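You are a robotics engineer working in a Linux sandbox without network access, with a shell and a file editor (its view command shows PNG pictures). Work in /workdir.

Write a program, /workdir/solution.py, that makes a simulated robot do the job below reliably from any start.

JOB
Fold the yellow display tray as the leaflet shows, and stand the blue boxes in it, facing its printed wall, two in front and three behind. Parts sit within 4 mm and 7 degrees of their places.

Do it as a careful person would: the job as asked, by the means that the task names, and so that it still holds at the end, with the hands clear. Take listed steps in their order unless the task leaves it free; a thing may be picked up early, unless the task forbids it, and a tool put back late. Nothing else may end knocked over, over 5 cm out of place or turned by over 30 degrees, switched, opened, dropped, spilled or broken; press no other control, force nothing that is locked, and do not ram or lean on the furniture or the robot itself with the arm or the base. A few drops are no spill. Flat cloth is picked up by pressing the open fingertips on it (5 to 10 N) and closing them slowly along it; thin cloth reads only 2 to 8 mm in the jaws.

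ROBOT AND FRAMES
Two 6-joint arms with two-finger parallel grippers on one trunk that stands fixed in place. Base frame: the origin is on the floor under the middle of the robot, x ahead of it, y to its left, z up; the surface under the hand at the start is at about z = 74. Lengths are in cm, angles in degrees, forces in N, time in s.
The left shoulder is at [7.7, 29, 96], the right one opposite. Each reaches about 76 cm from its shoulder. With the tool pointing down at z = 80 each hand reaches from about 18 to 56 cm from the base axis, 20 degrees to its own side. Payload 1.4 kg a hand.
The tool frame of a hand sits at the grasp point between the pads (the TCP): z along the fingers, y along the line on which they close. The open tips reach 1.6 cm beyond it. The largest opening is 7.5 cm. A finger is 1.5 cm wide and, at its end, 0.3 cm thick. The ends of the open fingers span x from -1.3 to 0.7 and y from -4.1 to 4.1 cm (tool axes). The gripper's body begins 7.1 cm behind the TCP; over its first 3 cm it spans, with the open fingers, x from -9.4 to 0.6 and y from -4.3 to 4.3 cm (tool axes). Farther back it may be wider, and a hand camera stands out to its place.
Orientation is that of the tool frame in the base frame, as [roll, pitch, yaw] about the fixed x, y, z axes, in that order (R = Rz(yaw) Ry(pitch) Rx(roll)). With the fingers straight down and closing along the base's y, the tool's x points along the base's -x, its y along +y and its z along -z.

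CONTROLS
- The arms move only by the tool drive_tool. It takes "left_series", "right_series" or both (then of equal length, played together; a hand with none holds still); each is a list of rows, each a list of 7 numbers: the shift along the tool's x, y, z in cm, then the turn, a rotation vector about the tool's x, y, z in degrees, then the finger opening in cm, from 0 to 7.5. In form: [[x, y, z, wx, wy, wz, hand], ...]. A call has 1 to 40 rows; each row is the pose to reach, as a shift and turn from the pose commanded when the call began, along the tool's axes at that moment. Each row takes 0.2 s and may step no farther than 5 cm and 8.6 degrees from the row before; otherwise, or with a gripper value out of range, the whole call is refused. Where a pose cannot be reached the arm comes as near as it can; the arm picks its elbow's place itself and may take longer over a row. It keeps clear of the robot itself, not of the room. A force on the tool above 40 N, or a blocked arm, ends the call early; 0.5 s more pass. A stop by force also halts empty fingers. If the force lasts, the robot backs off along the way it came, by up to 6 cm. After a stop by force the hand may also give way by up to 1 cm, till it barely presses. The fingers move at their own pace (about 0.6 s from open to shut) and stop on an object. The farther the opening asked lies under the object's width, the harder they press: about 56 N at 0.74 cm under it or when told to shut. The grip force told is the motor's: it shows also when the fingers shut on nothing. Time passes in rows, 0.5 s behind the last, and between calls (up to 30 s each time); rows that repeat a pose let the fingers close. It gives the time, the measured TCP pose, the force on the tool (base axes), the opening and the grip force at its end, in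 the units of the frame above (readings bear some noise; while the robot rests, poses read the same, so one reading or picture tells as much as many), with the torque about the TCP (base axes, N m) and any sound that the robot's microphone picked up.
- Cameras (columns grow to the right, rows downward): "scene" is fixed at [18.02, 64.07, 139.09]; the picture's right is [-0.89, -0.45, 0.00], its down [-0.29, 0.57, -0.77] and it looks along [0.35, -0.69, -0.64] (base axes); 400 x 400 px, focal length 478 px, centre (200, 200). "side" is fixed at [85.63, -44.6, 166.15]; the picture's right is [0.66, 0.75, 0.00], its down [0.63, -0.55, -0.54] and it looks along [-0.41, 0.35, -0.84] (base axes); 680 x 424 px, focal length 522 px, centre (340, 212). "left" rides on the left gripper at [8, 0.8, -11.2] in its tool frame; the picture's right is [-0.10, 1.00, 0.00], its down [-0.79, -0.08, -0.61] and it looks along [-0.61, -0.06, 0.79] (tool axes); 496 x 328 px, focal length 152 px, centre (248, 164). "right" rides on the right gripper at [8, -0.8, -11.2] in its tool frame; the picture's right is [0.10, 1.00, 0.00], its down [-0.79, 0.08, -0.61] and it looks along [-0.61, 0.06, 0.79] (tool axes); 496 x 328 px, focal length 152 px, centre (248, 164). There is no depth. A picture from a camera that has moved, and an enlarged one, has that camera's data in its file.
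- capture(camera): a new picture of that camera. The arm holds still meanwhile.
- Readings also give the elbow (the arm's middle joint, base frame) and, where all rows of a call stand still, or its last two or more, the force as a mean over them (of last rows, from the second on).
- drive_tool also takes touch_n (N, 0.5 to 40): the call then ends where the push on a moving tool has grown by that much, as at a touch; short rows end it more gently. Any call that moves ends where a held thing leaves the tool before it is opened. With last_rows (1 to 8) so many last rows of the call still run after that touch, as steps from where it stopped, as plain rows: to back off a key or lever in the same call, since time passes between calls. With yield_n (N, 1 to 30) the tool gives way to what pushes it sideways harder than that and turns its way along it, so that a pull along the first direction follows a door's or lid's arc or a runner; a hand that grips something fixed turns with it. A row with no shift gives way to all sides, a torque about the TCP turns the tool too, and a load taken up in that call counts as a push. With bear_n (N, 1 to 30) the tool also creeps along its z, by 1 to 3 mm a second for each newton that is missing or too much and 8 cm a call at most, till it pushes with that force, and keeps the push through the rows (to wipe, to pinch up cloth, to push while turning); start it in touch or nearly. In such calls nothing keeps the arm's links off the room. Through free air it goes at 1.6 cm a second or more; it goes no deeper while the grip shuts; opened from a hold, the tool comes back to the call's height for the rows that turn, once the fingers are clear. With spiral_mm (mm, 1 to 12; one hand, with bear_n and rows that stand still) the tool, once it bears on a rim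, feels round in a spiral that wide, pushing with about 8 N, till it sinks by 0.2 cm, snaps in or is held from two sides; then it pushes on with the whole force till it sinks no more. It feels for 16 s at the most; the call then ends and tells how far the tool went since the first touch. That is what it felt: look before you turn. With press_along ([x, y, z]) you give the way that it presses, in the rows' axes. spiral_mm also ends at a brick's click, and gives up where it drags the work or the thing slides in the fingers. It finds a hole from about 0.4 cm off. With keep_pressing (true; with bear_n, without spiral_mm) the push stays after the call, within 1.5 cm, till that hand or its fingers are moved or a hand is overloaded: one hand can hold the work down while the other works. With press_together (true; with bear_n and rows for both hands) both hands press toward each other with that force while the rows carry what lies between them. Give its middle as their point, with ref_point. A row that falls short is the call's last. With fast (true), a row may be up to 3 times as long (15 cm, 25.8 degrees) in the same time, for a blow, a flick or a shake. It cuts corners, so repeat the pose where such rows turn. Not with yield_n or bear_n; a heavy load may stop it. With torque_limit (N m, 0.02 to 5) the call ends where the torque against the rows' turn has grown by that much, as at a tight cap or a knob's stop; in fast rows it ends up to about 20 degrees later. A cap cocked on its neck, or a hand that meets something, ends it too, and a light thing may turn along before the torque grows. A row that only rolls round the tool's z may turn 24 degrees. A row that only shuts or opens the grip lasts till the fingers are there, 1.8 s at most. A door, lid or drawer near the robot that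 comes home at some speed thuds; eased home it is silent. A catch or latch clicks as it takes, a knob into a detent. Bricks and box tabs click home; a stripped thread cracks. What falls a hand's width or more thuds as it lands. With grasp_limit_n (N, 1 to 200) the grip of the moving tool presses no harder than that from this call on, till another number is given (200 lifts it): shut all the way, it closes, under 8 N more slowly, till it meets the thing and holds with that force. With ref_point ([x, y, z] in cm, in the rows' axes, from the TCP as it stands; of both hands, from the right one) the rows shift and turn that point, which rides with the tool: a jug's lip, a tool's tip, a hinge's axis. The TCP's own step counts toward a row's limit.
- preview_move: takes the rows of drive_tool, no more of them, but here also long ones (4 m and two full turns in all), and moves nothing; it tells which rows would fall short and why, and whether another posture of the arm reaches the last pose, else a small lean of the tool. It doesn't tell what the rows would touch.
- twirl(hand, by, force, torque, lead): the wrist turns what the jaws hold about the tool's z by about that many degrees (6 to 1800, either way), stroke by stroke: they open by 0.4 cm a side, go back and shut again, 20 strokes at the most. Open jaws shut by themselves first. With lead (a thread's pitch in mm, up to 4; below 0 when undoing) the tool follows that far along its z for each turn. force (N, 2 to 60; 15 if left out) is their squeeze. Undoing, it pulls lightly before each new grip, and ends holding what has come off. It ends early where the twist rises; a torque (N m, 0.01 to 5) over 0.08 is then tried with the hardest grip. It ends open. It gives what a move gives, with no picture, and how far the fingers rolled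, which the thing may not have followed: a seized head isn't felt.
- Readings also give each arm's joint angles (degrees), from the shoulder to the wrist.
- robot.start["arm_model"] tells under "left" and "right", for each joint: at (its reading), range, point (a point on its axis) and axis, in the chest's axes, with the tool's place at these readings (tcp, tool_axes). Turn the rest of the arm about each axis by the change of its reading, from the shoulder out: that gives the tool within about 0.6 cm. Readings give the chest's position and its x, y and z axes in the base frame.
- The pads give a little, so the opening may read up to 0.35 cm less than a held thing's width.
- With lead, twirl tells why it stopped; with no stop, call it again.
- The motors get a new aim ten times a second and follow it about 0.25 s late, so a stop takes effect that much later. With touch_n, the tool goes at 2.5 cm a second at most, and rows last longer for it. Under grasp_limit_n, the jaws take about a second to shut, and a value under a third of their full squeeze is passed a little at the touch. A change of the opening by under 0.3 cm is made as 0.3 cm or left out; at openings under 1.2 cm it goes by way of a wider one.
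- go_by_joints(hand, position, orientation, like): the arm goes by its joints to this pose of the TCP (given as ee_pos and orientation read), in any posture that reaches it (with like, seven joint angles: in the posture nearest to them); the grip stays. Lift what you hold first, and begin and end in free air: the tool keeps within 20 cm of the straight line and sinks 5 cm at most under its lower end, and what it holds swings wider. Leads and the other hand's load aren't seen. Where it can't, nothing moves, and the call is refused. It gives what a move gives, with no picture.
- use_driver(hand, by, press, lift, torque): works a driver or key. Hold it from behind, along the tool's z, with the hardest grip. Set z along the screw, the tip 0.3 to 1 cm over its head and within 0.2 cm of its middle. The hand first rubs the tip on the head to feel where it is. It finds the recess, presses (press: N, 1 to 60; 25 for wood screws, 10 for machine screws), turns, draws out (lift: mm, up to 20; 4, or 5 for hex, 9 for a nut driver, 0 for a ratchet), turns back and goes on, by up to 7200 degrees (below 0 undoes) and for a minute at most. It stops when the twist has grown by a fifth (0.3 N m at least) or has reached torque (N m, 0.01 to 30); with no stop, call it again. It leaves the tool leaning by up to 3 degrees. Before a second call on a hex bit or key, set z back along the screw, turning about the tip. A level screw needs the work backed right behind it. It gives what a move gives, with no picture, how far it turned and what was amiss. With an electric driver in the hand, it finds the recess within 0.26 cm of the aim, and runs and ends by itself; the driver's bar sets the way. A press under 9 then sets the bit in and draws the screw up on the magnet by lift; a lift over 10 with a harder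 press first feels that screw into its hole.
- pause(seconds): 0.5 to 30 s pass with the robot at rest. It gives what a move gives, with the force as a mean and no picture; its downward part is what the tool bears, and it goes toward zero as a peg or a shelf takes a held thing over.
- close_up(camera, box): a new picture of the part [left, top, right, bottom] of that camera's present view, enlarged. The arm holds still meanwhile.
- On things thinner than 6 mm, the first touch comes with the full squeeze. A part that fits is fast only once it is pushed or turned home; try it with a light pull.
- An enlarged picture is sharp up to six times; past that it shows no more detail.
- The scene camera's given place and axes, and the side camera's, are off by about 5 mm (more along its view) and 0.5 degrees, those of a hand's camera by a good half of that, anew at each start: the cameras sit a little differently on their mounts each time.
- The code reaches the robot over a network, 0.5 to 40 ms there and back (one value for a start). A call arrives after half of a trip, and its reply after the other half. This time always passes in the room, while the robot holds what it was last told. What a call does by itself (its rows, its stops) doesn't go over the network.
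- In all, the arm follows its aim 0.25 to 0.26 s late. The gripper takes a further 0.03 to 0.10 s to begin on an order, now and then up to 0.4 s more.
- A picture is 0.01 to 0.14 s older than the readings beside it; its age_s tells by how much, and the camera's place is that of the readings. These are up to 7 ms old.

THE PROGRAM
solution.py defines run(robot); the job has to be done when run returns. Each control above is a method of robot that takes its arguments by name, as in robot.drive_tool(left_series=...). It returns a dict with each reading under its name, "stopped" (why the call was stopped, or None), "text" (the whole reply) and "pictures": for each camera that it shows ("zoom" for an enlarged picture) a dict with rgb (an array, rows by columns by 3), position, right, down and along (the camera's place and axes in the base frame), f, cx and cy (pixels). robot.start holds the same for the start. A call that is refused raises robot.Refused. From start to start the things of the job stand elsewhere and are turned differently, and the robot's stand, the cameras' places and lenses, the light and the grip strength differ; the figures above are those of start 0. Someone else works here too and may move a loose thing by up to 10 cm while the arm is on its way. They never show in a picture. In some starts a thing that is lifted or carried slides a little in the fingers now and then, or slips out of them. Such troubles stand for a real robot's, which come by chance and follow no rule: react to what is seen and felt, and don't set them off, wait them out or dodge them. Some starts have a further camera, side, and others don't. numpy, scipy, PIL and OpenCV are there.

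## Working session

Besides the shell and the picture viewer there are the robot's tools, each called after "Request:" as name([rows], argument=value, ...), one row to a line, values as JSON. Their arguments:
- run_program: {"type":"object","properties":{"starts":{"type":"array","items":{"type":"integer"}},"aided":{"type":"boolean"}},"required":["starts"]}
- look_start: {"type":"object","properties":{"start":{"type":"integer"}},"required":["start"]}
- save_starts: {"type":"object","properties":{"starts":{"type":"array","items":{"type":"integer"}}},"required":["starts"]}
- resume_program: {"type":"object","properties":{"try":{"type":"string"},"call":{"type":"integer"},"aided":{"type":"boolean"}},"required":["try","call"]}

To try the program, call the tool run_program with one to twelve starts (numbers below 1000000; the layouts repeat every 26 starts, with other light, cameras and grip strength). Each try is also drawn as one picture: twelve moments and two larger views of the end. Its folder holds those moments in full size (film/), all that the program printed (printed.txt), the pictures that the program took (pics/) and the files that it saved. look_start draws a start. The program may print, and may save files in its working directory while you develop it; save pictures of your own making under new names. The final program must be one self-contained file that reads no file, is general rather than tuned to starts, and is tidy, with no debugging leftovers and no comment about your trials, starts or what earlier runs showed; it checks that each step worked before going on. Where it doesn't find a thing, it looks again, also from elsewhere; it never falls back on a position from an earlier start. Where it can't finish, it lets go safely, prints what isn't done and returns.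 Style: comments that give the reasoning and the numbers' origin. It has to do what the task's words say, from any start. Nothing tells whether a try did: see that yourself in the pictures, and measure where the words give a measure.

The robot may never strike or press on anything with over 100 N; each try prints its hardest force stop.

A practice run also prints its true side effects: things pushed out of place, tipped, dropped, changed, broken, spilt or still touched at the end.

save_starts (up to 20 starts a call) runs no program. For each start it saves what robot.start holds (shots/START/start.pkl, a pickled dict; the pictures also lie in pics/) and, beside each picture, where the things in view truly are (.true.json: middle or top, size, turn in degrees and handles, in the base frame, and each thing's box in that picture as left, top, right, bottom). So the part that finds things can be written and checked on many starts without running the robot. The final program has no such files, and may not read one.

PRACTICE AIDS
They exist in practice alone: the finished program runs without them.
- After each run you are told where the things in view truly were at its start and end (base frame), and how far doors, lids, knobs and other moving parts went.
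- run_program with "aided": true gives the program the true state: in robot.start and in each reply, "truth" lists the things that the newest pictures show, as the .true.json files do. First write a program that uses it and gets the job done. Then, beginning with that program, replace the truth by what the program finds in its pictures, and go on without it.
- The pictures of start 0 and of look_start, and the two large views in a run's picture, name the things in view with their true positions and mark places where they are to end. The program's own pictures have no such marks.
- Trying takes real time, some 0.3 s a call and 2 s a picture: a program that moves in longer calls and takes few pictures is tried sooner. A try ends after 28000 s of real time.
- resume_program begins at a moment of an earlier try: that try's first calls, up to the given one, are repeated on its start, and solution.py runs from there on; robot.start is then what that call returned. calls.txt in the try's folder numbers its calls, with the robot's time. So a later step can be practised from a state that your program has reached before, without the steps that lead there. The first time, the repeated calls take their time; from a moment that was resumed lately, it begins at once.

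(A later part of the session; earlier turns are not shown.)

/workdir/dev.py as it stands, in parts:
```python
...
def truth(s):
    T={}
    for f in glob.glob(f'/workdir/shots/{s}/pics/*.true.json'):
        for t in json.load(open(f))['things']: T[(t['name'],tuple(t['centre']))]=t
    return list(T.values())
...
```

View /workdir/pics/m.png

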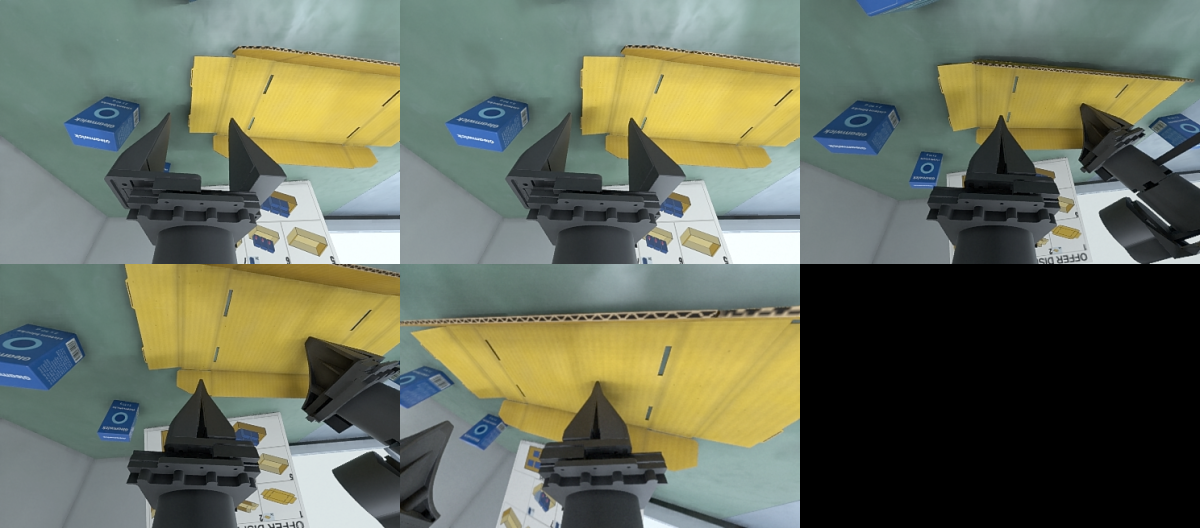

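```bash
cd /workdir; ls; cat src/kin.py; cat solution.py
```

```text
dev.py
fitcal.py
ls.py
o.py
pics
plan.py
rect.py
runs
shots
solution.py
src
start0
import numpy as np
from scipy.spatial.transform import Rotation as Rot

def rot(axis, deg):
    x, y, z = np.asarray(axis, float) / np.linalg.norm(axis)
    k, t = np.array([[0, -z, y], [z, 0, -x], [-y, x, 0]]), np.radians(deg)
    return np.eye(3) + np.sin(t) * k + (1 - np.cos(t)) * k @ k
def wrap(a, period=360.): return (a + period / 2) % period - period / 2
def turn_between(axis, a, b):
    return np.degrees(np.arctan2(np.linalg.det([axis, a, b]), a @ b - (a @ axis) * (b @ axis)))
def rpy(R): return [float(v) for v in Rot.from_matrix(R).as_euler('xyz', degrees=True)]
def from_rpy(a): return Rot.from_euler('xyz', a, degrees=True).as_matrix()
def rotvec(R): return Rot.from_matrix(R).as_rotvec(degrees=True)
X, Y, Z = np.eye(3)
DOWN = np.diag([-1., 1., -1.])
def ori(heading, tilt=0., spin=0.):
    """fingers lean towards heading by tilt; spin about the tool's own z (ccw from above)"""
    return rot(Z, heading) @ rot(Y, -tilt) @ rot(Z, spin) @ DOWN

class Chain:
    J = [0, 1, 3, 4, 5, 6]
    def __init__(s, m, chest):
        s.q0 = np.array(m['at'])[s.J]
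        s.lim = np.array(m['range'])[s.J]
        s.pt = np.array(m['point'])[s.J] + chest
        s.ax = np.array(m['axis'])[s.J]
        s.ax /= np.linalg.norm(s.ax, axis=1)[:, None]
        s.tcp = np.array(m['tcp']) + chest
        s.R = Rot.from_matrix(np.array(m['tool_axes']).T).as_matrix()
    def fk(s, q, full=False):
        R, t = np.eye(3), np.zeros(3)
        pts, axs = [], []
        Rs = Rot.from_rotvec(s.ax * np.radians(q - s.q0)[:, None]).as_matrix()
        for i in range(6):
            pts.append(R @ s.pt[i] + t); axs.append(R @ s.ax[i])
            t = t + R @ (s.pt[i] - Rs[i] @ s.pt[i]); R = R @ Rs[i]
        p = R @ s.tcp + t
        return (p, R @ s.R, np.array(pts), np.array(axs)) if full else (p, R @ s.R)
    def guess(s, p, R):
        a, c, n = s.ax, s.pt, s.ax[1]
        D = R @ s.R.T
        w0 = c[5] + a[5] * (a[5] @ (c[4] - c[5]))
        w = p + D @ (w0 - s.tcp) - c[0]
        d0 = turn_between(a[0], w0 - c[0], w)
        back = rot(a[0], -d0)
        D, w = back @ D, c[0] + back @ w
        now = turn_between(a[4], n, a[5])
        d4 = np.sign(now) * np.degrees(np.arccos(np.clip(n @ D @ a[5], -1, 1))) - now
        pitch = turn_between(n, rot(a[4], d4) @ a[5], D @ a[5])
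        d5 = turn_between(a[5], a[4], rot(a[4], -d4) @ rot(n, -pitch) @ D @ a[4])
        upper, fore = c[2] - c[1], c[3] - c[2]
        span = w - rot(n, pitch) @ (w0 - c[3]) - c[1]
        cos = (span @ span - upper @ upper - fore @ fore) / (2 * np.linalg.norm(upper) * np.linalg.norm(fore))
        now = turn_between(n, upper, fore)
        d2 = np.sign(now) * np.degrees(np.arccos(np.clip(cos, -1, 1))) - now
        d1 = turn_between(n, upper + rot(n, d2) @ fore, span)
        return s.q0 + [d0, d1, d2 * np.sign(n @ a[2]), (pitch - d1 - d2) * np.sign(n @ a[3]), d4, d5]
    def ik(s, p, R, q=None):
        q = wrap(s.guess(p, R))
        for _ in range(6):
            p1, R1, pts, axs = s.fk(q, True)
            e = np.r_[p - p1, 20 * np.radians(rotvec(R @ R1.T))]
            if not 0.01 < np.linalg.norm(e) < 2: break
            Jm = np.vstack([np.cross(axs, p1 - pts).T, 20 * axs.T])
            q = q + np.degrees(np.linalg.solve(Jm.T @ Jm + 1.0 * np.eye(6), Jm.T @ e))
        return q, np.linalg.norm(e) + max(0, -s.room(q))
    def room(s, q): return min((q - s.lim[:, 0]).min(), (s.lim[:, 1] - q).min())
import sys; sys.path.insert(0,'/workdir/src')
from ex import *
def run(robot):
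    B=Bot(robot); B.init_views(11); B.restore(23,91); L,R=B.L,B.Rt
    B.move(R,R.p+3*Z); B.move(R,R.p+[-6,-12,0],ori(-7,10))
    hold(B,L); B.mark(); ear(B,R,-1); ear(B,R,1); B.mark()
    B.save()
```

```bash
cd /workdir; cat src/mot.py; cat src/ex.py
```

```text
import pickle
from kin import *
np.set_printoptions(precision=2,suppress=True,linewidth=170)
LOGF=open('out.txt','w')
def say(*a): print(*a,file=LOGF,flush=True)
def rv(w): return Rot.from_rotvec(w,degrees=True).as_matrix()
class Hand:
    def __init__(s, name, st):
        s.name = name; s.side=1 if name=='left' else -1
        s.chain = Chain(st['arm_model'][name], np.array(st['chest position']))
        s.off=np.zeros(6); s.shift=np.zeros(3); s.lean=np.eye(3)
        s.band=np.array([.2,.7,.6,.5,.35,.35]); s.dirn=np.zeros(6)
        s.base = s.chain.pt[0]
        s.read(st); s.p,s.R=s.tp,s.tR; s.cp,s.cR=s.mp,s.mR; s.qd=s.q.copy()
        s.g = min(7.5,max(0,st[name+'_grip_width']))
    C=np.array([47.,-7,74]); K=np.array([80,80,80,10,10,10.]); push=np.zeros(3)
    def flex(s,q,F):
        p,R,pts,axs=s.chain.fk(q+s.off,True)
        F=W(F); return np.degrees((np.cross(axs,p+R@TIP-pts)@F[:3]+axs@F[3:])/100/s.K)
    def true(s,q):
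        p,R=s.chain.fk(q+s.off); return s.C+s.lean@(p-s.C)+s.shift,s.lean@R
    def solve(s,p,R,q):
        q,e=s.chain.ik(s.C+s.lean.T@(np.asarray(p)-s.shift-s.C),s.lean.T@R,q+s.off); return q-s.off,e
    def read(s, r):
        n = s.name
        if n+'_ee_pos' not in r: return
        s.mp = np.array(r[n+'_ee_pos']); s.mR = from_rpy(r[n+'_orientation'])
        s.F = np.array(r[n+'_wrist_force']); s.w = r[n+'_grip_width']; s.gf=r[n+'_grip_force']
        s.q = np.array(r[n+'_joint angles'])[Chain.J]
        s.tp,s.tR=s.true(s.q); s.tp=s.tp+s.mp-s.chain.fk(s.q)[0]
    def head(s,p): return np.degrees(np.arctan2(p[1]-s.base[1],p[0]-s.base[0]))
    def info(s):
        return f"{s.name[0]} tip{s.tp+s.tR@TIP} d{s.tp-s.p} F{s.F} w{s.w}"
TIP=np.array([.1,0,1.6])
def W(F): return np.r_[F,np.zeros(6-len(F))].astype(float)
def line(a, b, step=2., turn=5.):
    (p0,R0,g0,f0),(p1,R1,g1,f1)=a,b
    w=rotvec(R1@R0.T); f0,f1=W(f0),W(f1)
    n=max(1,int(np.ceil(max(np.linalg.norm(np.asarray(p1)-p0)/step,np.linalg.norm(w)/turn,np.linalg.norm((f1-f0)/[2,2,2,30,30,30])))))
    return [(p0+(np.asarray(p1)-p0)*k/n, rv(w*k/n)@R0, g1,f0+(f1-f0)*k/n) for k in range(1,n+1)]
def corners(g): return np.array([[x,y*(g/2+t),1.6] for x in(-.5,.7) for y in(1,-1) for t in(0,.3)])
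def low(R,g=0): return (corners(g)@R.T)[:,2].min()
class Bot:
    def __init__(s, robot):
        s.r = robot; s.log=[]; s.n=0
        s.L = Hand('left', robot.start); s.Rt = Hand('right', robot.start)
        s.last=robot.start
    def took(s, r):
        s.last=r; s.n+=1
        s.L.read(r); s.Rt.read(r)
        if r.get('stopped'): say('STOP', r['stopped'])
        for l in r['text'].split('\n'):
            if not l.startswith(('time','left_','right_','chest','taken')) and 'of its own' not in l and 'joints allow' not in l: say('TXT',l)
        return r
    def jump(s, h, p, R):
        q,e=h.solve(np.array(p,float),R,h.q)
        if e>.1: say('IK short',e)
        cp,cR=h.chain.fk(q)
        r=s.took(s.r.go_by_joints(hand=h.name, position=[float(v) for v in cp], orientation=rpy(cR)))
        h.p=np.array(p,float); h.R=R; h.cp,h.cR=cp,cR; h.qd=q; h.dirn=np.zeros(6)
        return r
    def drive(s, paths, ff=1., **kw):
        n=max(len(v) for v in paths.values()); C={}; Q={h:[(h.qd,h.g)]*n for h in(s.L,s.Rt)}
        for h,v in paths.items():
            C[h]=[]; worst=0; Q[h]=[]
            for p,R,g,F in v+[v[-1]]*(n-len(v)):
                q,e=h.solve(p,R,h.qd); worst=max(worst,e)
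                h.dirn=np.clip(h.dirn+(q-h.qd)/.1,-1,1); h.qd=q; h.push=F; Q[h].append((q,g))
                C[h].append((*h.chain.fk(q+ff*h.band*h.dirn+h.flex(q,F)),g))
            if worst>.1: s.save(); raise RuntimeError(f'IK short {h.name} {worst} {q}')
            h.p,h.R,h.g=np.array(v[-1][0],float),v[-1][1],v[-1][2]
        gp=[gap(spheres(s.L,*a),spheres(s.Rt,*b)) for a,b in zip(Q[s.L],Q[s.Rt])]
        if min(gp)<1.5: say('GAP',np.round(gp,1))
        if min(gp)<0: s.save(); raise RuntimeError('gap')
        for i in range(0,n,40):
            a={}
            for h,v in C.items():
                a[h.name+'_series']=[[float(x) for x in (*(h.cR.T@(p-h.cp)),*rotvec(h.cR.T@R),g)] for p,R,g in v[i:i+40]]
            r=s.took(s.r.drive_tool(**a,**kw))
            for h,v in C.items(): h.cp,h.cR,_=v[i:i+40][-1]
            if r.get('stopped') or 'out of reach' in r['text']:
                s.save(); raise RuntimeError('short')
        return r
    def preview(s,h,p,R):
        q,e=h.solve(np.asarray(p)-R@TIP,R,h.qd); p,R=h.chain.fk(q)
        return q.round(),round(e,2),s.r.preview_move(**{h.name+'_series':[[float(x) for x in (*(h.cR.T@(p-h.cp)),*rotvec(h.cR.T@R),h.g)]]})['text']
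    def move(s,h,p=None,R=None,g=None,step=2.,hold=0,F=(0,0,0),**kw):
        b=(h.p if p is None else np.array(p,float),h.R if R is None else R,h.g if g is None else g,np.array(F,float))
        return s.drive({h:line((h.p,h.R,h.g,h.push),b,step)+[b]*hold},**kw)
    def tip(s,h,p,R=None,g=None,**kw):
        R=h.R if R is None else R
        return s.move(h,np.asarray(p)-R@TIP,R,g,**kw)
    def finger(s,h,p,R,y,g=None,F=(0,0,0),M=(0,0,0),x=0,**kw):
        """put the point at tool y (tip level) at p, with force F there"""
        d=R[:,1]*y+R[:,0]*x
        return s.tip(h,np.asarray(p)-d,R,g,F=np.r_[F,np.cross(d,F)+M],**kw)
    def keep(s,r,key,tag):
        p=dict(r['pictures'][key]); p['tag']=tag; p['truth']=r.get('truth'); p['n']=s.n
        for h in (s.L,s.Rt): p[h.name+'_hand']=dict(p=h.p.copy(),R=h.R,mp=h.mp,mR=h.mR,q=h.q,F=h.F,w=h.w,tp=h.tp,tR=h.tR,dirn=h.dirn.copy())
        s.log.append(p); return p
    def shot(s,cam,tag=''):
        p=s.keep(s.took(s.r.capture(camera=cam)),cam,tag); p['cam']=cam; return p
    def view(s,cam):
        if cam in('scene','side'): return s.views[cam]
        h=s.L if cam=='left' else s.Rt; k=h.side
        return dict(position=h.mp+h.mR@[8,.8*k,-11.2],right=h.mR@[-.1*k,.995,0],down=h.mR@[-.79,-.08*k,-.61],along=h.mR@[-.61,-.06*k,.79],f=152.3,cx=248,cy=164)
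    def zoom(s,cam,P,half,tag=''):
        v=s.view(cam); d=np.asarray(P,float)-v['position']; z=d@v['along']
        u=v['cx']+v['f']*(d@v['right'])/z; w=v['cy']+v['f']*(d@v['down'])/z; r=half*v['f']/z
        W,H=2*v['cx'],2*v['cy']; r=min(r,H/2); rx=r*W/H
        u=np.clip(u,rx,W-rx); w=np.clip(w,r,H-r)
        p=s.keep(s.took(s.r.close_up(camera=cam,box=[int(u-rx),int(w-r),int(u+rx),int(w+r)])),'zoom',tag); p['cam']=cam; return p
    def init_views(s,n):
        s.views={c:{k:v for k,v in p.items() if k!='rgb'} for c,p in pickle.load(open(f'/workdir/shots/{n}/start.pkl','rb'))['pictures'].items()}
    def save(s): pickle.dump(s.log,open('log.pkl','wb'))
    def mark(s):
        pickle.dump((s.L,s.Rt,s.n),open(f'mark{s.n}.pkl','wb')); say('MARK',s.n)
    def restore(s,run,n):
        import glob
        s.L,s.Rt,s.n=pickle.load(open(glob.glob(f'/workdir/runs/{run:03d}_*')[0]+f'/mark{n}.pkl','rb'))
    def tray(s):
        t=[t for t in s.last['truth'] if t['name']=='yellow display tray'][0]
        return np.array([*t['centre'][:2],74.]),t['yaw']
    def frame(s):
        c,yaw=s.tray(); Rt=rot(Z,yaw)
        return (lambda x,y,z: c+Rt@np.array([x,y,z],float)),yaw+90
    def rel(s,h):
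        c,yaw=s.tray(); Rt=rot(Z,yaw)
        return f"{h.name[0]} {Rt.T@(h.tp+h.tR@TIP-c)} F{(Rt.T@h.F).round(1)} y{(Rt.T@h.tR[:,1])} w{h.w} g{h.gf}"
    def state(s):
        o=[]
        for t in s.last.get('truth',[]):
            if t['name']=='yellow display tray': o.insert(0,f"tray{t['centre']} yaw{t['yaw']} tilt{t['tilt']}")
            elif 'now' in t and abs(t['now'])>.5: o.append(''.join(w[0] for w in t['name'].split()[3:])+f"={t['now']:.0f}")
        return ' '.join(o[:1]+sorted(o[1:]))
def cal11(B):
    B.L.off=np.array([.69,.55,.19,-2.47,2.85,-.23]); B.L.shift=np.array([-.48,-.12,.32]); B.L.lean=rv([.61,-.69,0])
    B.Rt.off=np.array([.06,.13,-.36,-2.94,.9,-3.87]); B.Rt.shift=np.array([-1.22,.27,.2]); B.Rt.lean=rv([.03,-.11,0])
def _tool_spheres():
    S=[]
    for x in(-7.9,-5.5,-3.2,-.9):
        for y in(-2.9,0,2.9): S.append((x,y,-8.6,1.9))
    S+=[(-4.3,0,z,3.2) for z in(-12,-14.5,-17)]+[(-8.3,0,-11.3,2.2)]
    S+=[(x,0,-12.3,1.) for x in(0,2,4,6)]+[(8.3,0,-11.7,2.)]
    return np.array(S)
TS=_tool_spheres()
def spheres(h,q,g=0,true=True):
    p,R,pts,axs=h.chain.fk(q+(h.off if true else 0),True)
    F=[(x,s*(g/2+r*.5),z,r) for s in(1,-1) for x,z,r in((.1,1.1,.5),(-.2,0,.7),(-.5,-1.5,1),(-.6,-3.3,1.2),(-2.2,-3.6,1),(-.9,-5.5,1.5),(-3.5,-5.7,1.5),(-6,-6.6,1.2))]
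    T=np.vstack([F,TS]); S=[np.c_[T[:,:3]@R.T+p,T[:,3]]]
    S.append([[*(pts[4]+np.sign(axs[4]@(pts[4]-pts[3]))*axs[4]*1.5),3.7],[*(pts[3]+pts[4])/2,3.5]])
    S.append([[*(pts[3]+(pts[2]-pts[3])*t),4.2] for t in np.linspace(0,1,8)])
    S.append([[*(pts[1]+(pts[2]-pts[1])*t),4.8] for t in np.linspace(.3,1,5)])
    return np.vstack(S)
def gap(A,B): return (np.linalg.norm(A[:,None,:3]-B[None,:,:3],axis=2)-A[:,None,3]-B[None,:,3]).min()
from mot import *
def both(B,goals,step=2.,hold=0,**kw):
    """goals: hand -> (tip,R,g,F)"""
    ends={h:(np.asarray(p)-R@TIP,R,g,W(F)) for h,(p,R,g,F) in goals.items()}
    n=max(len(line((h.p,h.R,h.g,h.push),e,step)) for h,e in ends.items())
    P={}
    for h,(p,R,g,F) in ends.items():
        w=rotvec(R@h.R.T); f0=W(h.push)
        P[h]=[(h.p+(p-h.p)*k/n,rv(w*k/n)@h.R,g,f0+(F-f0)*k/n) for k in range(1,n+1)]; P[h]+=[P[h][-1]]*hold
    return B.drive(P,**kw)
def ang(B,n):
    v=[t['now'] for t in B.last['truth'] if n in t['name']]
    return v[0] if v else None
def pinch(B,h,hinge,out,o0,k,top,width=5.37,D=22,N=12):
    """hinge: point on crease (z=table), out: unit outward"""
    sg=np.sign(o0[:,1]@-out); ax=np.cross(out,Z); O=lambda r: rot(ax,r)@o0
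    g=width+1.5; p=hinge-.7*out+.25*Z
    B.finger(h,p+7*Z,O(-2),sg*g/2,g); B.shot(h.name)
    B.finger(h,p,O(-2),sg*g/2,step=1.)
    B.finger(h,p,O(-2),sg*g/2,F=-D*Z,M=-ax*20)
    B.finger(h,p,O(-2),sg*(width+.6)/2,0,F=-4*out-D*Z,M=-ax*20,grasp_limit_n=N,hold=5); say('pinched',B.rel(h),B.state())
    for an in (10,20,30,top):
        m=k*np.radians(min(an,.4*an+9))
        B.finger(h,p,O(an-2),sg*h.w/2,0,F=-4*out-D*Z,M=ax*m)
    say('rolled',B.rel(h),B.state())
    B.finger(h,p,O(10),sg*h.w/2,0,F=-10*Z)
    B.finger(h,p,O(10),sg*h.w/2,7,hold=2)
    say('let go',B.state())
def row(p,R,y,g,F=0*Z,M=0*Z,x=.45):
    d=R[:,1]*y+R[:,0]*x
    return (p-d-R@TIP,R,g,np.r_[F,np.cross(d,F)+M])
def path(B,h,rows,step=1.,turn=5,**kw):
    P=[(h.p,h.R,h.g,W(h.push))]
    for r in rows: P+=line(P[-1],r,step,turn)
    return B.drive({h:P[1:]},**kw)
def stroke(B,h,H,out,o0,th0,top,tau=0,D=18,k=70,N=20,width=5.37,wait=0,n=1):
    ax=np.cross(out,Z); face=th0>30
    O=lambda r: rot(ax,r)@o0@rot(Y,-tau*(1 if face else np.clip((r-25)/25,0,1))); sg=np.sign(o0[:,1]@-out)
    span=lambda th:width*max(0,np.cos(np.radians(th)))+.2
    g=min(7.4,span(th0)+1.4); p=H-.7*out
    mom=lambda th:k*np.radians(min(th-th0,.4*th+7*n))/n
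    path(B,h,[row(p+7*Z,O(-2),sg*g/2,g)],2)
    path(B,h,[row(p,O(-2),sg*g/2,g),row(p,O(-2),sg*g/2,g,-D*Z,-ax*20)])
    p=H-.3*out; w=.3 if face else span(th0)
    path(B,h,[row(p,O(-2),sg*w/2,0,-4*out*(not face)-D*Z,-ax*20)]*(10 if face else 5),grasp_limit_n=N); w=h.w; say('shut',B.rel(h),B.state())
    th=max(th0,np.degrees(np.arccos(np.clip(w/width,0,1))))
    path(B,h,[row(p,O(r),sg*w/2,0,-4*out*(not face)-D*Z,ax*mom(th+r+2)) for r in np.linspace(0,top,10)],turn=3.5); say('rolled',B.rel(h),B.state())
    if wait: B.shot(h.name); B.took(B.r.pause(seconds=wait))
    w=h.w; th=np.degrees(np.arccos(np.clip(w/width,0,1))); rest=.6*(th+top-12*n); r0=max(rest-th+3,-20); g=min(7.4,w+2.)
    path(B,h,[row(p,O(r),sg*w/2,0,-D*Z*.6) for r in np.linspace(top,r0,6)]+[row(p,O(r0),sg*w/2,0,-2*Z)]+[row(p+.3*Z,O(r0),sg*w/2,g)]*3+[row(p+7*Z,O(0),sg*w/2,g)],turn=4)
    B.shot(h.name); say('free',B.state())
def wstroke(B,h,sy,top,X0=6,**kw):
    T,a=B.frame(); V=lambda x,y,z:T(x,y,z)-T(0,0,0)
    stroke(B,h,T(X0,6.9*sy,.25),V(0,sy,0),ori(a+90),ang(B,'front wall' if sy<0 else 'back wall') or 0,top,**kw)
def fstroke(B,h,th0,top,**kw):
    T,a=B.frame(); V=lambda x,y,z:T(x,y,z)-T(0,0,0); sx=-h.side
    stroke(B,h,T(16.8*sx,-1,.25),V(sx,0,0),ori(a),th0,top,k=45,n=2,width=5.7,**kw)
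def hold(B,h,F=18):
    T,a=B.frame(); V=lambda x,y,z:T(x,y,z)-T(0,0,0); sx=-h.side
    o=rot(V(0,1,0),sx*18)@ori(a,5)
    B.tip(h,T(4*sx,0,9),o,0); B.tip(h,T(4*sx,0,.3),step=1); B.tip(h,T(4*sx,0,.3),F=-F*Z)
def ear(B,h,sy,top=140,r=4.8,z=1.5):
    T,a=B.frame(); V=lambda x,y,z:T(x,y,z)-T(0,0,0); sx=-h.side
    o=rot(V(0,1,0),sx*10)@ori(a,20 if sy<0 else -5); H=T(11*sx,7.3*sy,z)
    def at(ph,m=0,r=r):
        t=np.radians(ph); e=V(sx*np.cos(t),-sy*np.sin(t),.25*max(0,np.sin(t))); n=V(-sx*np.sin(t),-sy*np.cos(t),0)
        return H+r*e-.6*n,m/r*n
    p=at(-25)[0]
    path(B,h,[row(p+6*Z,o,0,0,x=0)],2)
    path(B,h,[row(p,o,0,0,x=0)]); B.zoom(h.name,H,6)
    for A in ((0,),(15,),(30,),(45,60),(75,90),(105,120,130,top)):
        path(B,h,[row(q,o,0,0,F,x=0) for q,F in(at(ph,8*np.radians(.4*ph+9)) for ph in A)]); say('ear',A[-1],B.rel(h),B.state())
        if A[-1] in(30,top): B.zoom(h.name,H,6)
    p=at(60,r=5.5)[0]
    path(B,h,[row(q,o,0,0,F,x=0) for q,F in(at(ph,8*np.radians(max(0,ph-75))) for ph in np.linspace(top,70,7))]+[row(p,o,0,0,x=0),row(p+6*Z,o,0,0,x=0)]); B.shot(h.name); say('free',B.state())
```

```bash
cd /workdir; cat src/vis.py; cat dev.py; cat o.py; cat plan.py; cat fitcal.py
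```

```text
import cv2
from kin import *
from scipy.ndimage import map_coordinates
from scipy.optimize import least_squares
Q=[(0,12.27),(11.0,12.27),(11.15,12.05),(15.0,11.8),(17.55,10.45),(17.55,7.75),(17.1,7.25),(16.65,7.2),(16.65,6.7),(22.5,6.25),(22.5,5.05),(22.73,4.85),(22.73,2.45),(22.5,2.25),(22.5,0)]
def sample(a,b,step,inset=.25):
    a,b=np.array(a,float),np.array(b,float); l=np.linalg.norm(b-a)
    if l<2*inset+.2: return []
    n=max(1,int(round((l-2*inset)/step)))
    return [(a+(b-a)*(inset+(l-2*inset)*(k+.5)/n)/l,(b-a)/l) for k in range(n)]
def blank_edges(step=.6):
    P,N=[],[]
    for sx in(1,-1):
        for sy in(1,-1):
            for a,b in zip(Q,Q[1:]):
                for p,t in sample(a,b,step):
                    P.append([p[0]*sx,p[1]*sy,.25]); N.append([-t[1]*sx,t[0]*sy,0])
    return np.array(P),np.array(N)
def axes(p):
    return Rot.from_matrix(np.stack([p['right'],p['down'],p['along']],1)).as_matrix()
def pix(p,C): return np.stack([p['cx']+p['f']*C[...,0]/C[...,2],p['cy']+p['f']*C[...,1]/C[...,2]],-1)
def yellowness(rgb):
    c=cv2.GaussianBlur(rgb.astype(np.float32),(0,0),.6)
    return c,(c[...,0]-c[...,2])/(c.sum(-1)+15)
def fit_cam(p,c,yaw,P=None,N=None):
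    """true camera pose, given the blank's pose"""
    if P is None: P,N=blank_edges()
    Rt=rot(Z,yaw); P=P@Rt.T+c; N=N@Rt.T; T=np.cross(Z,N)
    col,yl=yellowness(p['rgb']); lin=col[...,0]-col[...,2]
    R0,t0=axes(p),p['position']; x=np.zeros(6); k=p['f']/152
    def cam(x,P): return (P-t0-x[:3])@(Rot.from_rotvec(x[3:],degrees=True).as_matrix()@R0)
    H,W=yl.shape
    for rad in(30,24,16,10,6,4,3,3):
        rad=rad*k if rad>4 else rad*max(1,k/2)
        C=cam(x,P); u=pix(p,C); t=pix(p,cam(x,P+.01*T))-u; n=np.stack([t[:,1],-t[:,0]],1); n/=np.linalg.norm(n,axis=1)[:,None]
        n*=np.sign(((pix(p,cam(x,P+.01*N))-u)*n).sum(1))[:,None]
        s=np.arange(-rad-3,rad+3.01,.5); q=u[:,None]+s[None,:,None]*n[:,None]-.5
        ins=(q[...,0]>0)&(q[...,0]<W-1)&(q[...,1]>0)&(q[...,1]<H-1)
        v=map_coordinates(yl,[q[...,1],q[...,0]],order=1); w=map_coordinates(lin,[q[...,1],q[...,0]],order=1)
        g=map_coordinates(col[...,1],[q[...,1],q[...,0]],order=1)
        good=(v[:,:-10]>.25)&(v[:,10:]<.15)&ins[:,:-10]&ins[:,10:]&(g[:,10:]>.4*g[:,:-10])
        mid=(w[:,:-10]+w[:,10:])/2
        sc=np.where(good,(w[:,4:-6]-w[:,6:-4]),0)*(1-.5*np.abs(s[5:-5])/rad)
        j=sc.argmax(1); i=np.arange(len(j)); ok=(sc[i,j]>0)&(C[:,2]>1)
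        d=s[j+5]+(w[i,j+5]-mid[i,j])/np.maximum(w[i,j+4]-w[i,j+6],1e-3)
        tgt=(u+d[:,None]*n)[ok]
        f=lambda x: np.r_[((pix(p,cam(x,P[ok]))-tgt)*n[ok]).sum(1),x[:3]*.3*rad/3,x[3:]*.05]
        r=least_squares(f,x,loss='soft_l1',f_scale=max(.4,rad/8)); x=r.x
    res=r.fun[:-6]
    return t0+x[:3],Rot.from_rotvec(x[3:],degrees=True).as_matrix()@R0,ok,res
def true_tool(p,c,yaw):
    t,R,ok,res=fit_cam(p,c,yaw); h=p[p['cam']+'_hand']
    D=R@axes(p).T
    return t+D@(h['mp']-p['position']),D@h['mR'],ok.sum(),np.median(np.abs(res))
import numpy as np,cv2,pickle,json,glob
from PIL import Image
def proj(p,P):
    d=np.asarray(P,float)-p['position']
    z=d@p['along']
    return np.stack([p['cx']+p['f']*(d@p['right'])/z,p['cy']+p['f']*(d@p['down'])/z],-1)
def ortho(p,c,yaw,w,h,S,z):
    u,v=np.meshgrid((np.arange(int(w*S))+.5)/S-w/2,h/2-(np.arange(int(h*S))+.5)/S)
    a=np.radians(yaw)
    P=np.stack([c[0]+u*np.cos(a)-v*np.sin(a),c[1]+u*np.sin(a)+v*np.cos(a),u*0+z],-1)
    q=(proj(p,P)-.5).astype(np.float32)
    return cv2.remap(p['rgb'],q[...,0],q[...,1],cv2.INTER_CUBIC)
def start(s): return pickle.load(open(f'/workdir/shots/{s}/start.pkl','rb'))
def truth(s):
    T={}
    for f in glob.glob(f'/workdir/shots/{s}/pics/*.true.json'):
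        for t in json.load(open(f))['things']: T[(t['name'],tuple(t['centre']))]=t
    return list(T.values())
def grid(ims,n,name='/workdir/pics/m.png',w=None):
    if w: ims=[cv2.resize(i,(w,int(i.shape[0]*w/i.shape[1])),interpolation=cv2.INTER_AREA if w<i.shape[1] else cv2.INTER_CUBIC) for i in ims]
    H=max(i.shape[0] for i in ims);W=max(i.shape[1] for i in ims)
    o=np.zeros((H*((len(ims)+n-1)//n),W*n,3),np.uint8)
    for k,i in enumerate(ims): o[k//n*H:k//n*H+i.shape[0],k%n*W:k%n*W+i.shape[1]]=i[...,:3]
    Image.fromarray(o).save(name)
import os
def lastrun(k=-1): return '/workdir/runs/'+sorted(os.listdir('/workdir/runs'),key=lambda n:int(n.split('_')[0]))[k]
def run(n): return glob.glob(f'/workdir/runs/{n:03d}_*')[0]
def log(n=None): return pickle.load(open((lastrun() if n is None else run(n))+'/log.pkl','rb'))
def bright(i,g=.6): return (255*(i/255.)**g).astype(np.uint8)
import sys
from dev import *
r=lastrun(); print(r); print(open(r+'/out.txt').read())
try:
    L=log(); n=int(sys.argv[1]) if len(sys.argv)>1 else 4
    grid([bright(p['rgb'][67:333] if p['rgb'].shape[0]==p['rgb'].shape[1] else p['rgb'],.8) for p in L],n,w=int(sys.argv[2]) if len(sys.argv)>2 else 400)
except Exception as e: print(e)
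import os,sys; os.chdir('/tmp'); sys.path[:0]=['/workdir','/workdir/src']
from mot import *
from dev import *
class F: start=start(11)
B=Bot(F); L,R=B.L,B.Rt
def frame(c,yaw):
    Rt=rot(Z,yaw); c=np.array([*c,74.])
    return (lambda x,y,z: c+Rt@np.array([x,y,z],float)),yaw+90
def S(h,p,o,g=0):
    q,e=h.solve(p-o@TIP,o,np.array([h.head(p)*-h.side,30,90,40,90,0])); return spheres(h,q,g),q.round(),round(e,2)
def pair(l,r):
    a,b=S(L,*l),S(R,*r); return f"gap {gap(a[0],b[0]):.1f} L{a[1]} {a[2]} R{b[1]} {b[2]}"
import sys; sys.path.insert(0,'src')
from vis import *
from dev import *
np.set_printoptions(precision=2,suppress=True,linewidth=170)
st=start(11)
def rv(w): return Rot.from_rotvec(w,degrees=True).as_matrix()
for hn in('left','right'):
    ch=Chain(st['arm_model'][hn],st['chest position'])
    D=[]
    for p in log(7):
        if p['tag']=='cal' and p['cam']==hn:
            tp,tR,n,e=true_tool(p,np.array([47.25,-6.9,74]),-91.4); D.append((p[hn+'_hand'],tp,tR))
    def model(x,h,mode):
        p0,R0=ch.fk(h['q']); p,R=ch.fk(h['q']+x[:6])
        if mode>=1: p=p0
        if mode==2: p=ch.fk(h['q']+x[18:24])[0]
        p=p+h['mp']-p0
        p=p+R@x[6:9]; R=R@rv(x[9:12])
        c=np.array([47,-7,74]);B=rv(x[15:18])
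        return c+B@(p-c)+x[12:15],B@R
    for mode,sb in((0,.05),(0,3),(1,.05),(1,1),(2,.05)):
        sig=np.r_[[5]*6,[.3 if mode else 2]*3,[.3]*3,[sb]*3,[sb]*2,.3,[1]*6]
        def f(x):
            o=[]
            for h,tp,tR in D:
                p,R=model(x,h,mode); o+=[(p-tp)/.05,rotvec(R@tR.T)/.15]
            return np.r_[np.concatenate(o),x/sig]
        r=least_squares(f,np.zeros(24)); e=r.fun[:-24].reshape(-1,6)
        print(hn,mode,sb,'rms',np.sqrt((e**2).mean(0))*([.05]*3+[.15]*3),'\n   ',r.x)
```

```bash
cd /workdir; ls pics runs; ls runs/025_start11 runs/025_start11/pics; cat runs/025_start11/out.txt; python3 -c "
from dev import *
import json
for t in truth(11): print(t)
"
```

```text
pics:
m.png
m2.png

runs:
003_start5
004_start8
005_start9
006_start9
007_start11
008_start11
009_start11
010_start11
011_start11
012_start11
013_start11
014_start11
015_start11
016_start11
017_start11
018_start11
019_start11
020_start11
021_start11
022_start11
023_start11
024_start11
025_start11
026_start11
027_start11
runs/025_start11:
calls.txt
film
film.png
log.pkl
mark103.pkl
mark116.pkl
out.txt
pics
printed.txt
solution.py

runs/025_start11/pics:
125_right.json
125_right.png
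132_right.json
132_right.png
139_right.json
139_right.png
148_right.json
148_right.png
153_right.json
153_right.png
154_left.json
154_left.png
shut r [19.16 -0.77  0.08] F[ 5.5 -1.3 19.3] y[-1.    0.    0.04] w6.4 g7.1 tray[41.9, -8.0, 74.2] yaw-97.0 tilt0 bw=71 fw=75 rfe=-1 rwt=1
rolled r [18.78 -0.8   1.91] F[ 7.8 -4.9 18.2] y[-0.77  0.01 -0.64] w5.11 g11.7 tray[42.0, -7.6, 74.1] yaw-97.0 tilt0 bw=65 fw=75 rfe=-1 riw=38 rwt=7
free tray[42.1, -5.7, 74.2] yaw-97.0 tilt0 fw=75 rfe=-1 riw=12 row=-1
shut r [19.2  -0.8   0.07] F[ 5.2 -1.  19.8] y[-1.    0.01  0.04] w6.1 g13.8 tray[42.1, -5.9, 74.2] yaw-97.0 tilt0 bw=64 fw=75 rfe=-1 riw=12
rolled r [18.67 -0.85  1.84] F[ 5.8 -2.7 18.7] y[-0.78  0.01 -0.63] w4.96 g8.7 tray[42.2, -5.6, 74.2] yaw-97.0 tilt0 bw=64 fw=75 rfe=-1 riw=52 rwt=5
free tray[42.2, -5.3, 74.2] yaw-97.0 tilt0 bw=64 fw=75 rfe=-1 riw=19
MARK 103
ear r [ 8.81 -7.06  2.91] F[1.5 0.7 3.8] y[-1.   -0.    0.05] w0.0 g39.2 tray[42.3, -5.3, 74.1] yaw-97.0 tilt0 bw=64 fw=115 low=1 rfe=1 riw=19
free tray[42.3, -5.3, 74.1] yaw-97.0 tilt0 bw=64 fw=76 lfe=-1 low=1 rfe=1 riw=19
ear r [6.18 6.58 4.  ] F[ 2.4 -3.8  0.7] y[-0.99 -0.02  0.15] w0.0 g39.6 tray[42.2, -5.2, 74.1] yaw-98.0 tilt0 bw=56 fw=76 lfe=-1 low=1 rbe=-1 riw=19
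free tray[42.2, -5.2, 74.1] yaw-98.0 tilt0 bw=56 fw=76 lfe=-1 low=1 rbe=-1 rfe=1 riw=19
MARK 116
{'name': 'yellow display tray', 'centre': [47.2, -6.9, 74.1], 'size': [22.6, 13.8, 0.3], 'yaw': -91.0, 'tilt': 0, 'foot_top_z': [74.0, 74.3], 'box': [136, 128, 240, 178]}
{'name': 'cistern block box', 'centre': [40.4, 20.1, 78.1], 'size': [5.4, 3.6, 8.2], 'yaw': -107.0, 'tilt': 0, 'foot_top_z': [74.0, 82.2], 'box': [288, 109, 333, 148]}
{'name': 'cistern block box', 'centre': [49.7, 25.2, 78.1], 'size': [5.4, 3.6, 8.2], 'yaw': -81.0, 'tilt': 0, 'foot_top_z': [74.0, 82.2], 'box': [306, 142, 344, 178]}
{'name': 'cistern block box', 'centre': [28.3, -24.8, 78.1], 'size': [5.4, 3.6, 8.2], 'yaw': -69.0, 'tilt': 0, 'foot_top_z': [74.0, 82.2], 'box': [0, 70, 82, 122]}
{'name': 'cistern block box', 'centre': [41.0, -40.0, 78.1], 'size': [5.4, 3.6, 8.2], 'yaw': -106.0, 'tilt': 0, 'foot_top_z': [74.0, 82.2], 'box': [0, 144, 69, 182]}
{'name': 'cistern block box', 'centre': [57.0, -37.3, 78.1], 'size': [5.4, 3.6, 8.2], 'yaw': -111.0, 'tilt': 0, 'foot_top_z': [74.0, 82.2], 'box': [77, 186, 121, 219]}
{'name': 'yellow display tray left front ear', 'centre': [38.1, 7.4, 74.1], 'handles': [[38.6, 10.0, 74.1]], 'moves': 'turns', 'axis': [1.0, -0.02, 0.0], 'pivot': [37.9, 4.3, 74.1], 'now': 0.0, 'shut_open': [90.0, 0.0], 'box': [228, 105, 260, 127]}
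{'name': 'yellow display tray left outer wall', 'centre': [47.6, 7.1, 74.1], 'moves': 'turns', 'axis': [1.0, -0.02, 0.0], 'pivot': [47.5, 4.4, 74.1], 'now': 0.0, 'shut_open': [90.0, 0.0], 'box': [233, 125, 259, 172]}
{'name': 'yellow display tray left wall top', 'centre': [47.6, 10.1, 74.1], 'moves': 'turns', 'axis': [1.0, -0.02, 0.0], 'pivot': [47.6, 9.7, 74.1], 'now': 0.0, 'shut_open': [90.0, 0.0], 'box': [257, 127, 261, 169]}
{'name': 'yellow display tray front wall', 'centre': [37.7, -6.7, 74.1], 'moves': 'turns', 'axis': [0.02, 1.0, 0.0], 'pivot': [40.3, -6.8, 74.1], 'now': 0.0, 'shut_open': [90.0, 0.0], 'box': [123, 105, 232, 138]}
{'name': 'yellow display tray left inner wall', 'centre': [47.7, 13.0, 74.1], 'handles': [[47.8, 14.8, 74.1]], 'moves': 'turns', 'axis': [1.0, -0.02, 0.0], 'pivot': [47.6, 10.4, 74.1], 'now': 0.0, 'shut_open': [90.0, 0.0], 'box': [260, 125, 283, 169]}
{'name': 'yellow display tray left back ear', 'centre': [57.0, 6.9, 74.1], 'handles': [[56.7, 9.6, 74.1]], 'moves': 'turns', 'axis': [1.0, -0.02, 0.0], 'pivot': [57.1, 3.8, 74.1], 'now': 0.0, 'shut_open': [90.0, 0.0], 'box': [240, 170, 262, 183]}
{'name': 'yellow display tray back wall', 'centre': [56.8, -7.1, 74.1], 'moves': 'turns', 'axis': [-0.02, -1.0, 0.0], 'pivot': [54.1, -7.1, 74.1], 'now': 0.0, 'shut_open': [90.0, 0.0], 'box': [165, 171, 241, 186]}
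{'name': 'yellow display tray right front ear', 'centre': [37.5, -20.8, 74.1], 'handles': [[37.8, -23.4, 74.1]], 'moves': 'turns', 'axis': [-1.0, 0.02, 0.0], 'pivot': [37.3, -17.7, 74.1], 'now': 0.0, 'shut_open': [90.0, 0.0], 'box': [100, 117, 137, 139]}
{'name': 'yellow display tray right outer wall', 'centre': [46.9, -20.9, 74.1], 'moves': 'turns', 'axis': [-1.0, 0.02, 0.0], 'pivot': [47.0, -18.2, 74.1], 'now': 0.0, 'shut_open': [90.0, 0.0], 'box': [113, 137, 163, 180]}
{'name': 'yellow display tray right wall top', 'centre': [46.8, -23.9, 74.1], 'moves': 'turns', 'axis': [-1.0, 0.02, 0.0], 'pivot': [46.8, -23.5, 74.1], 'now': 0.0, 'shut_open': [90.0, 0.0], 'box': [112, 141, 145, 179]}
```

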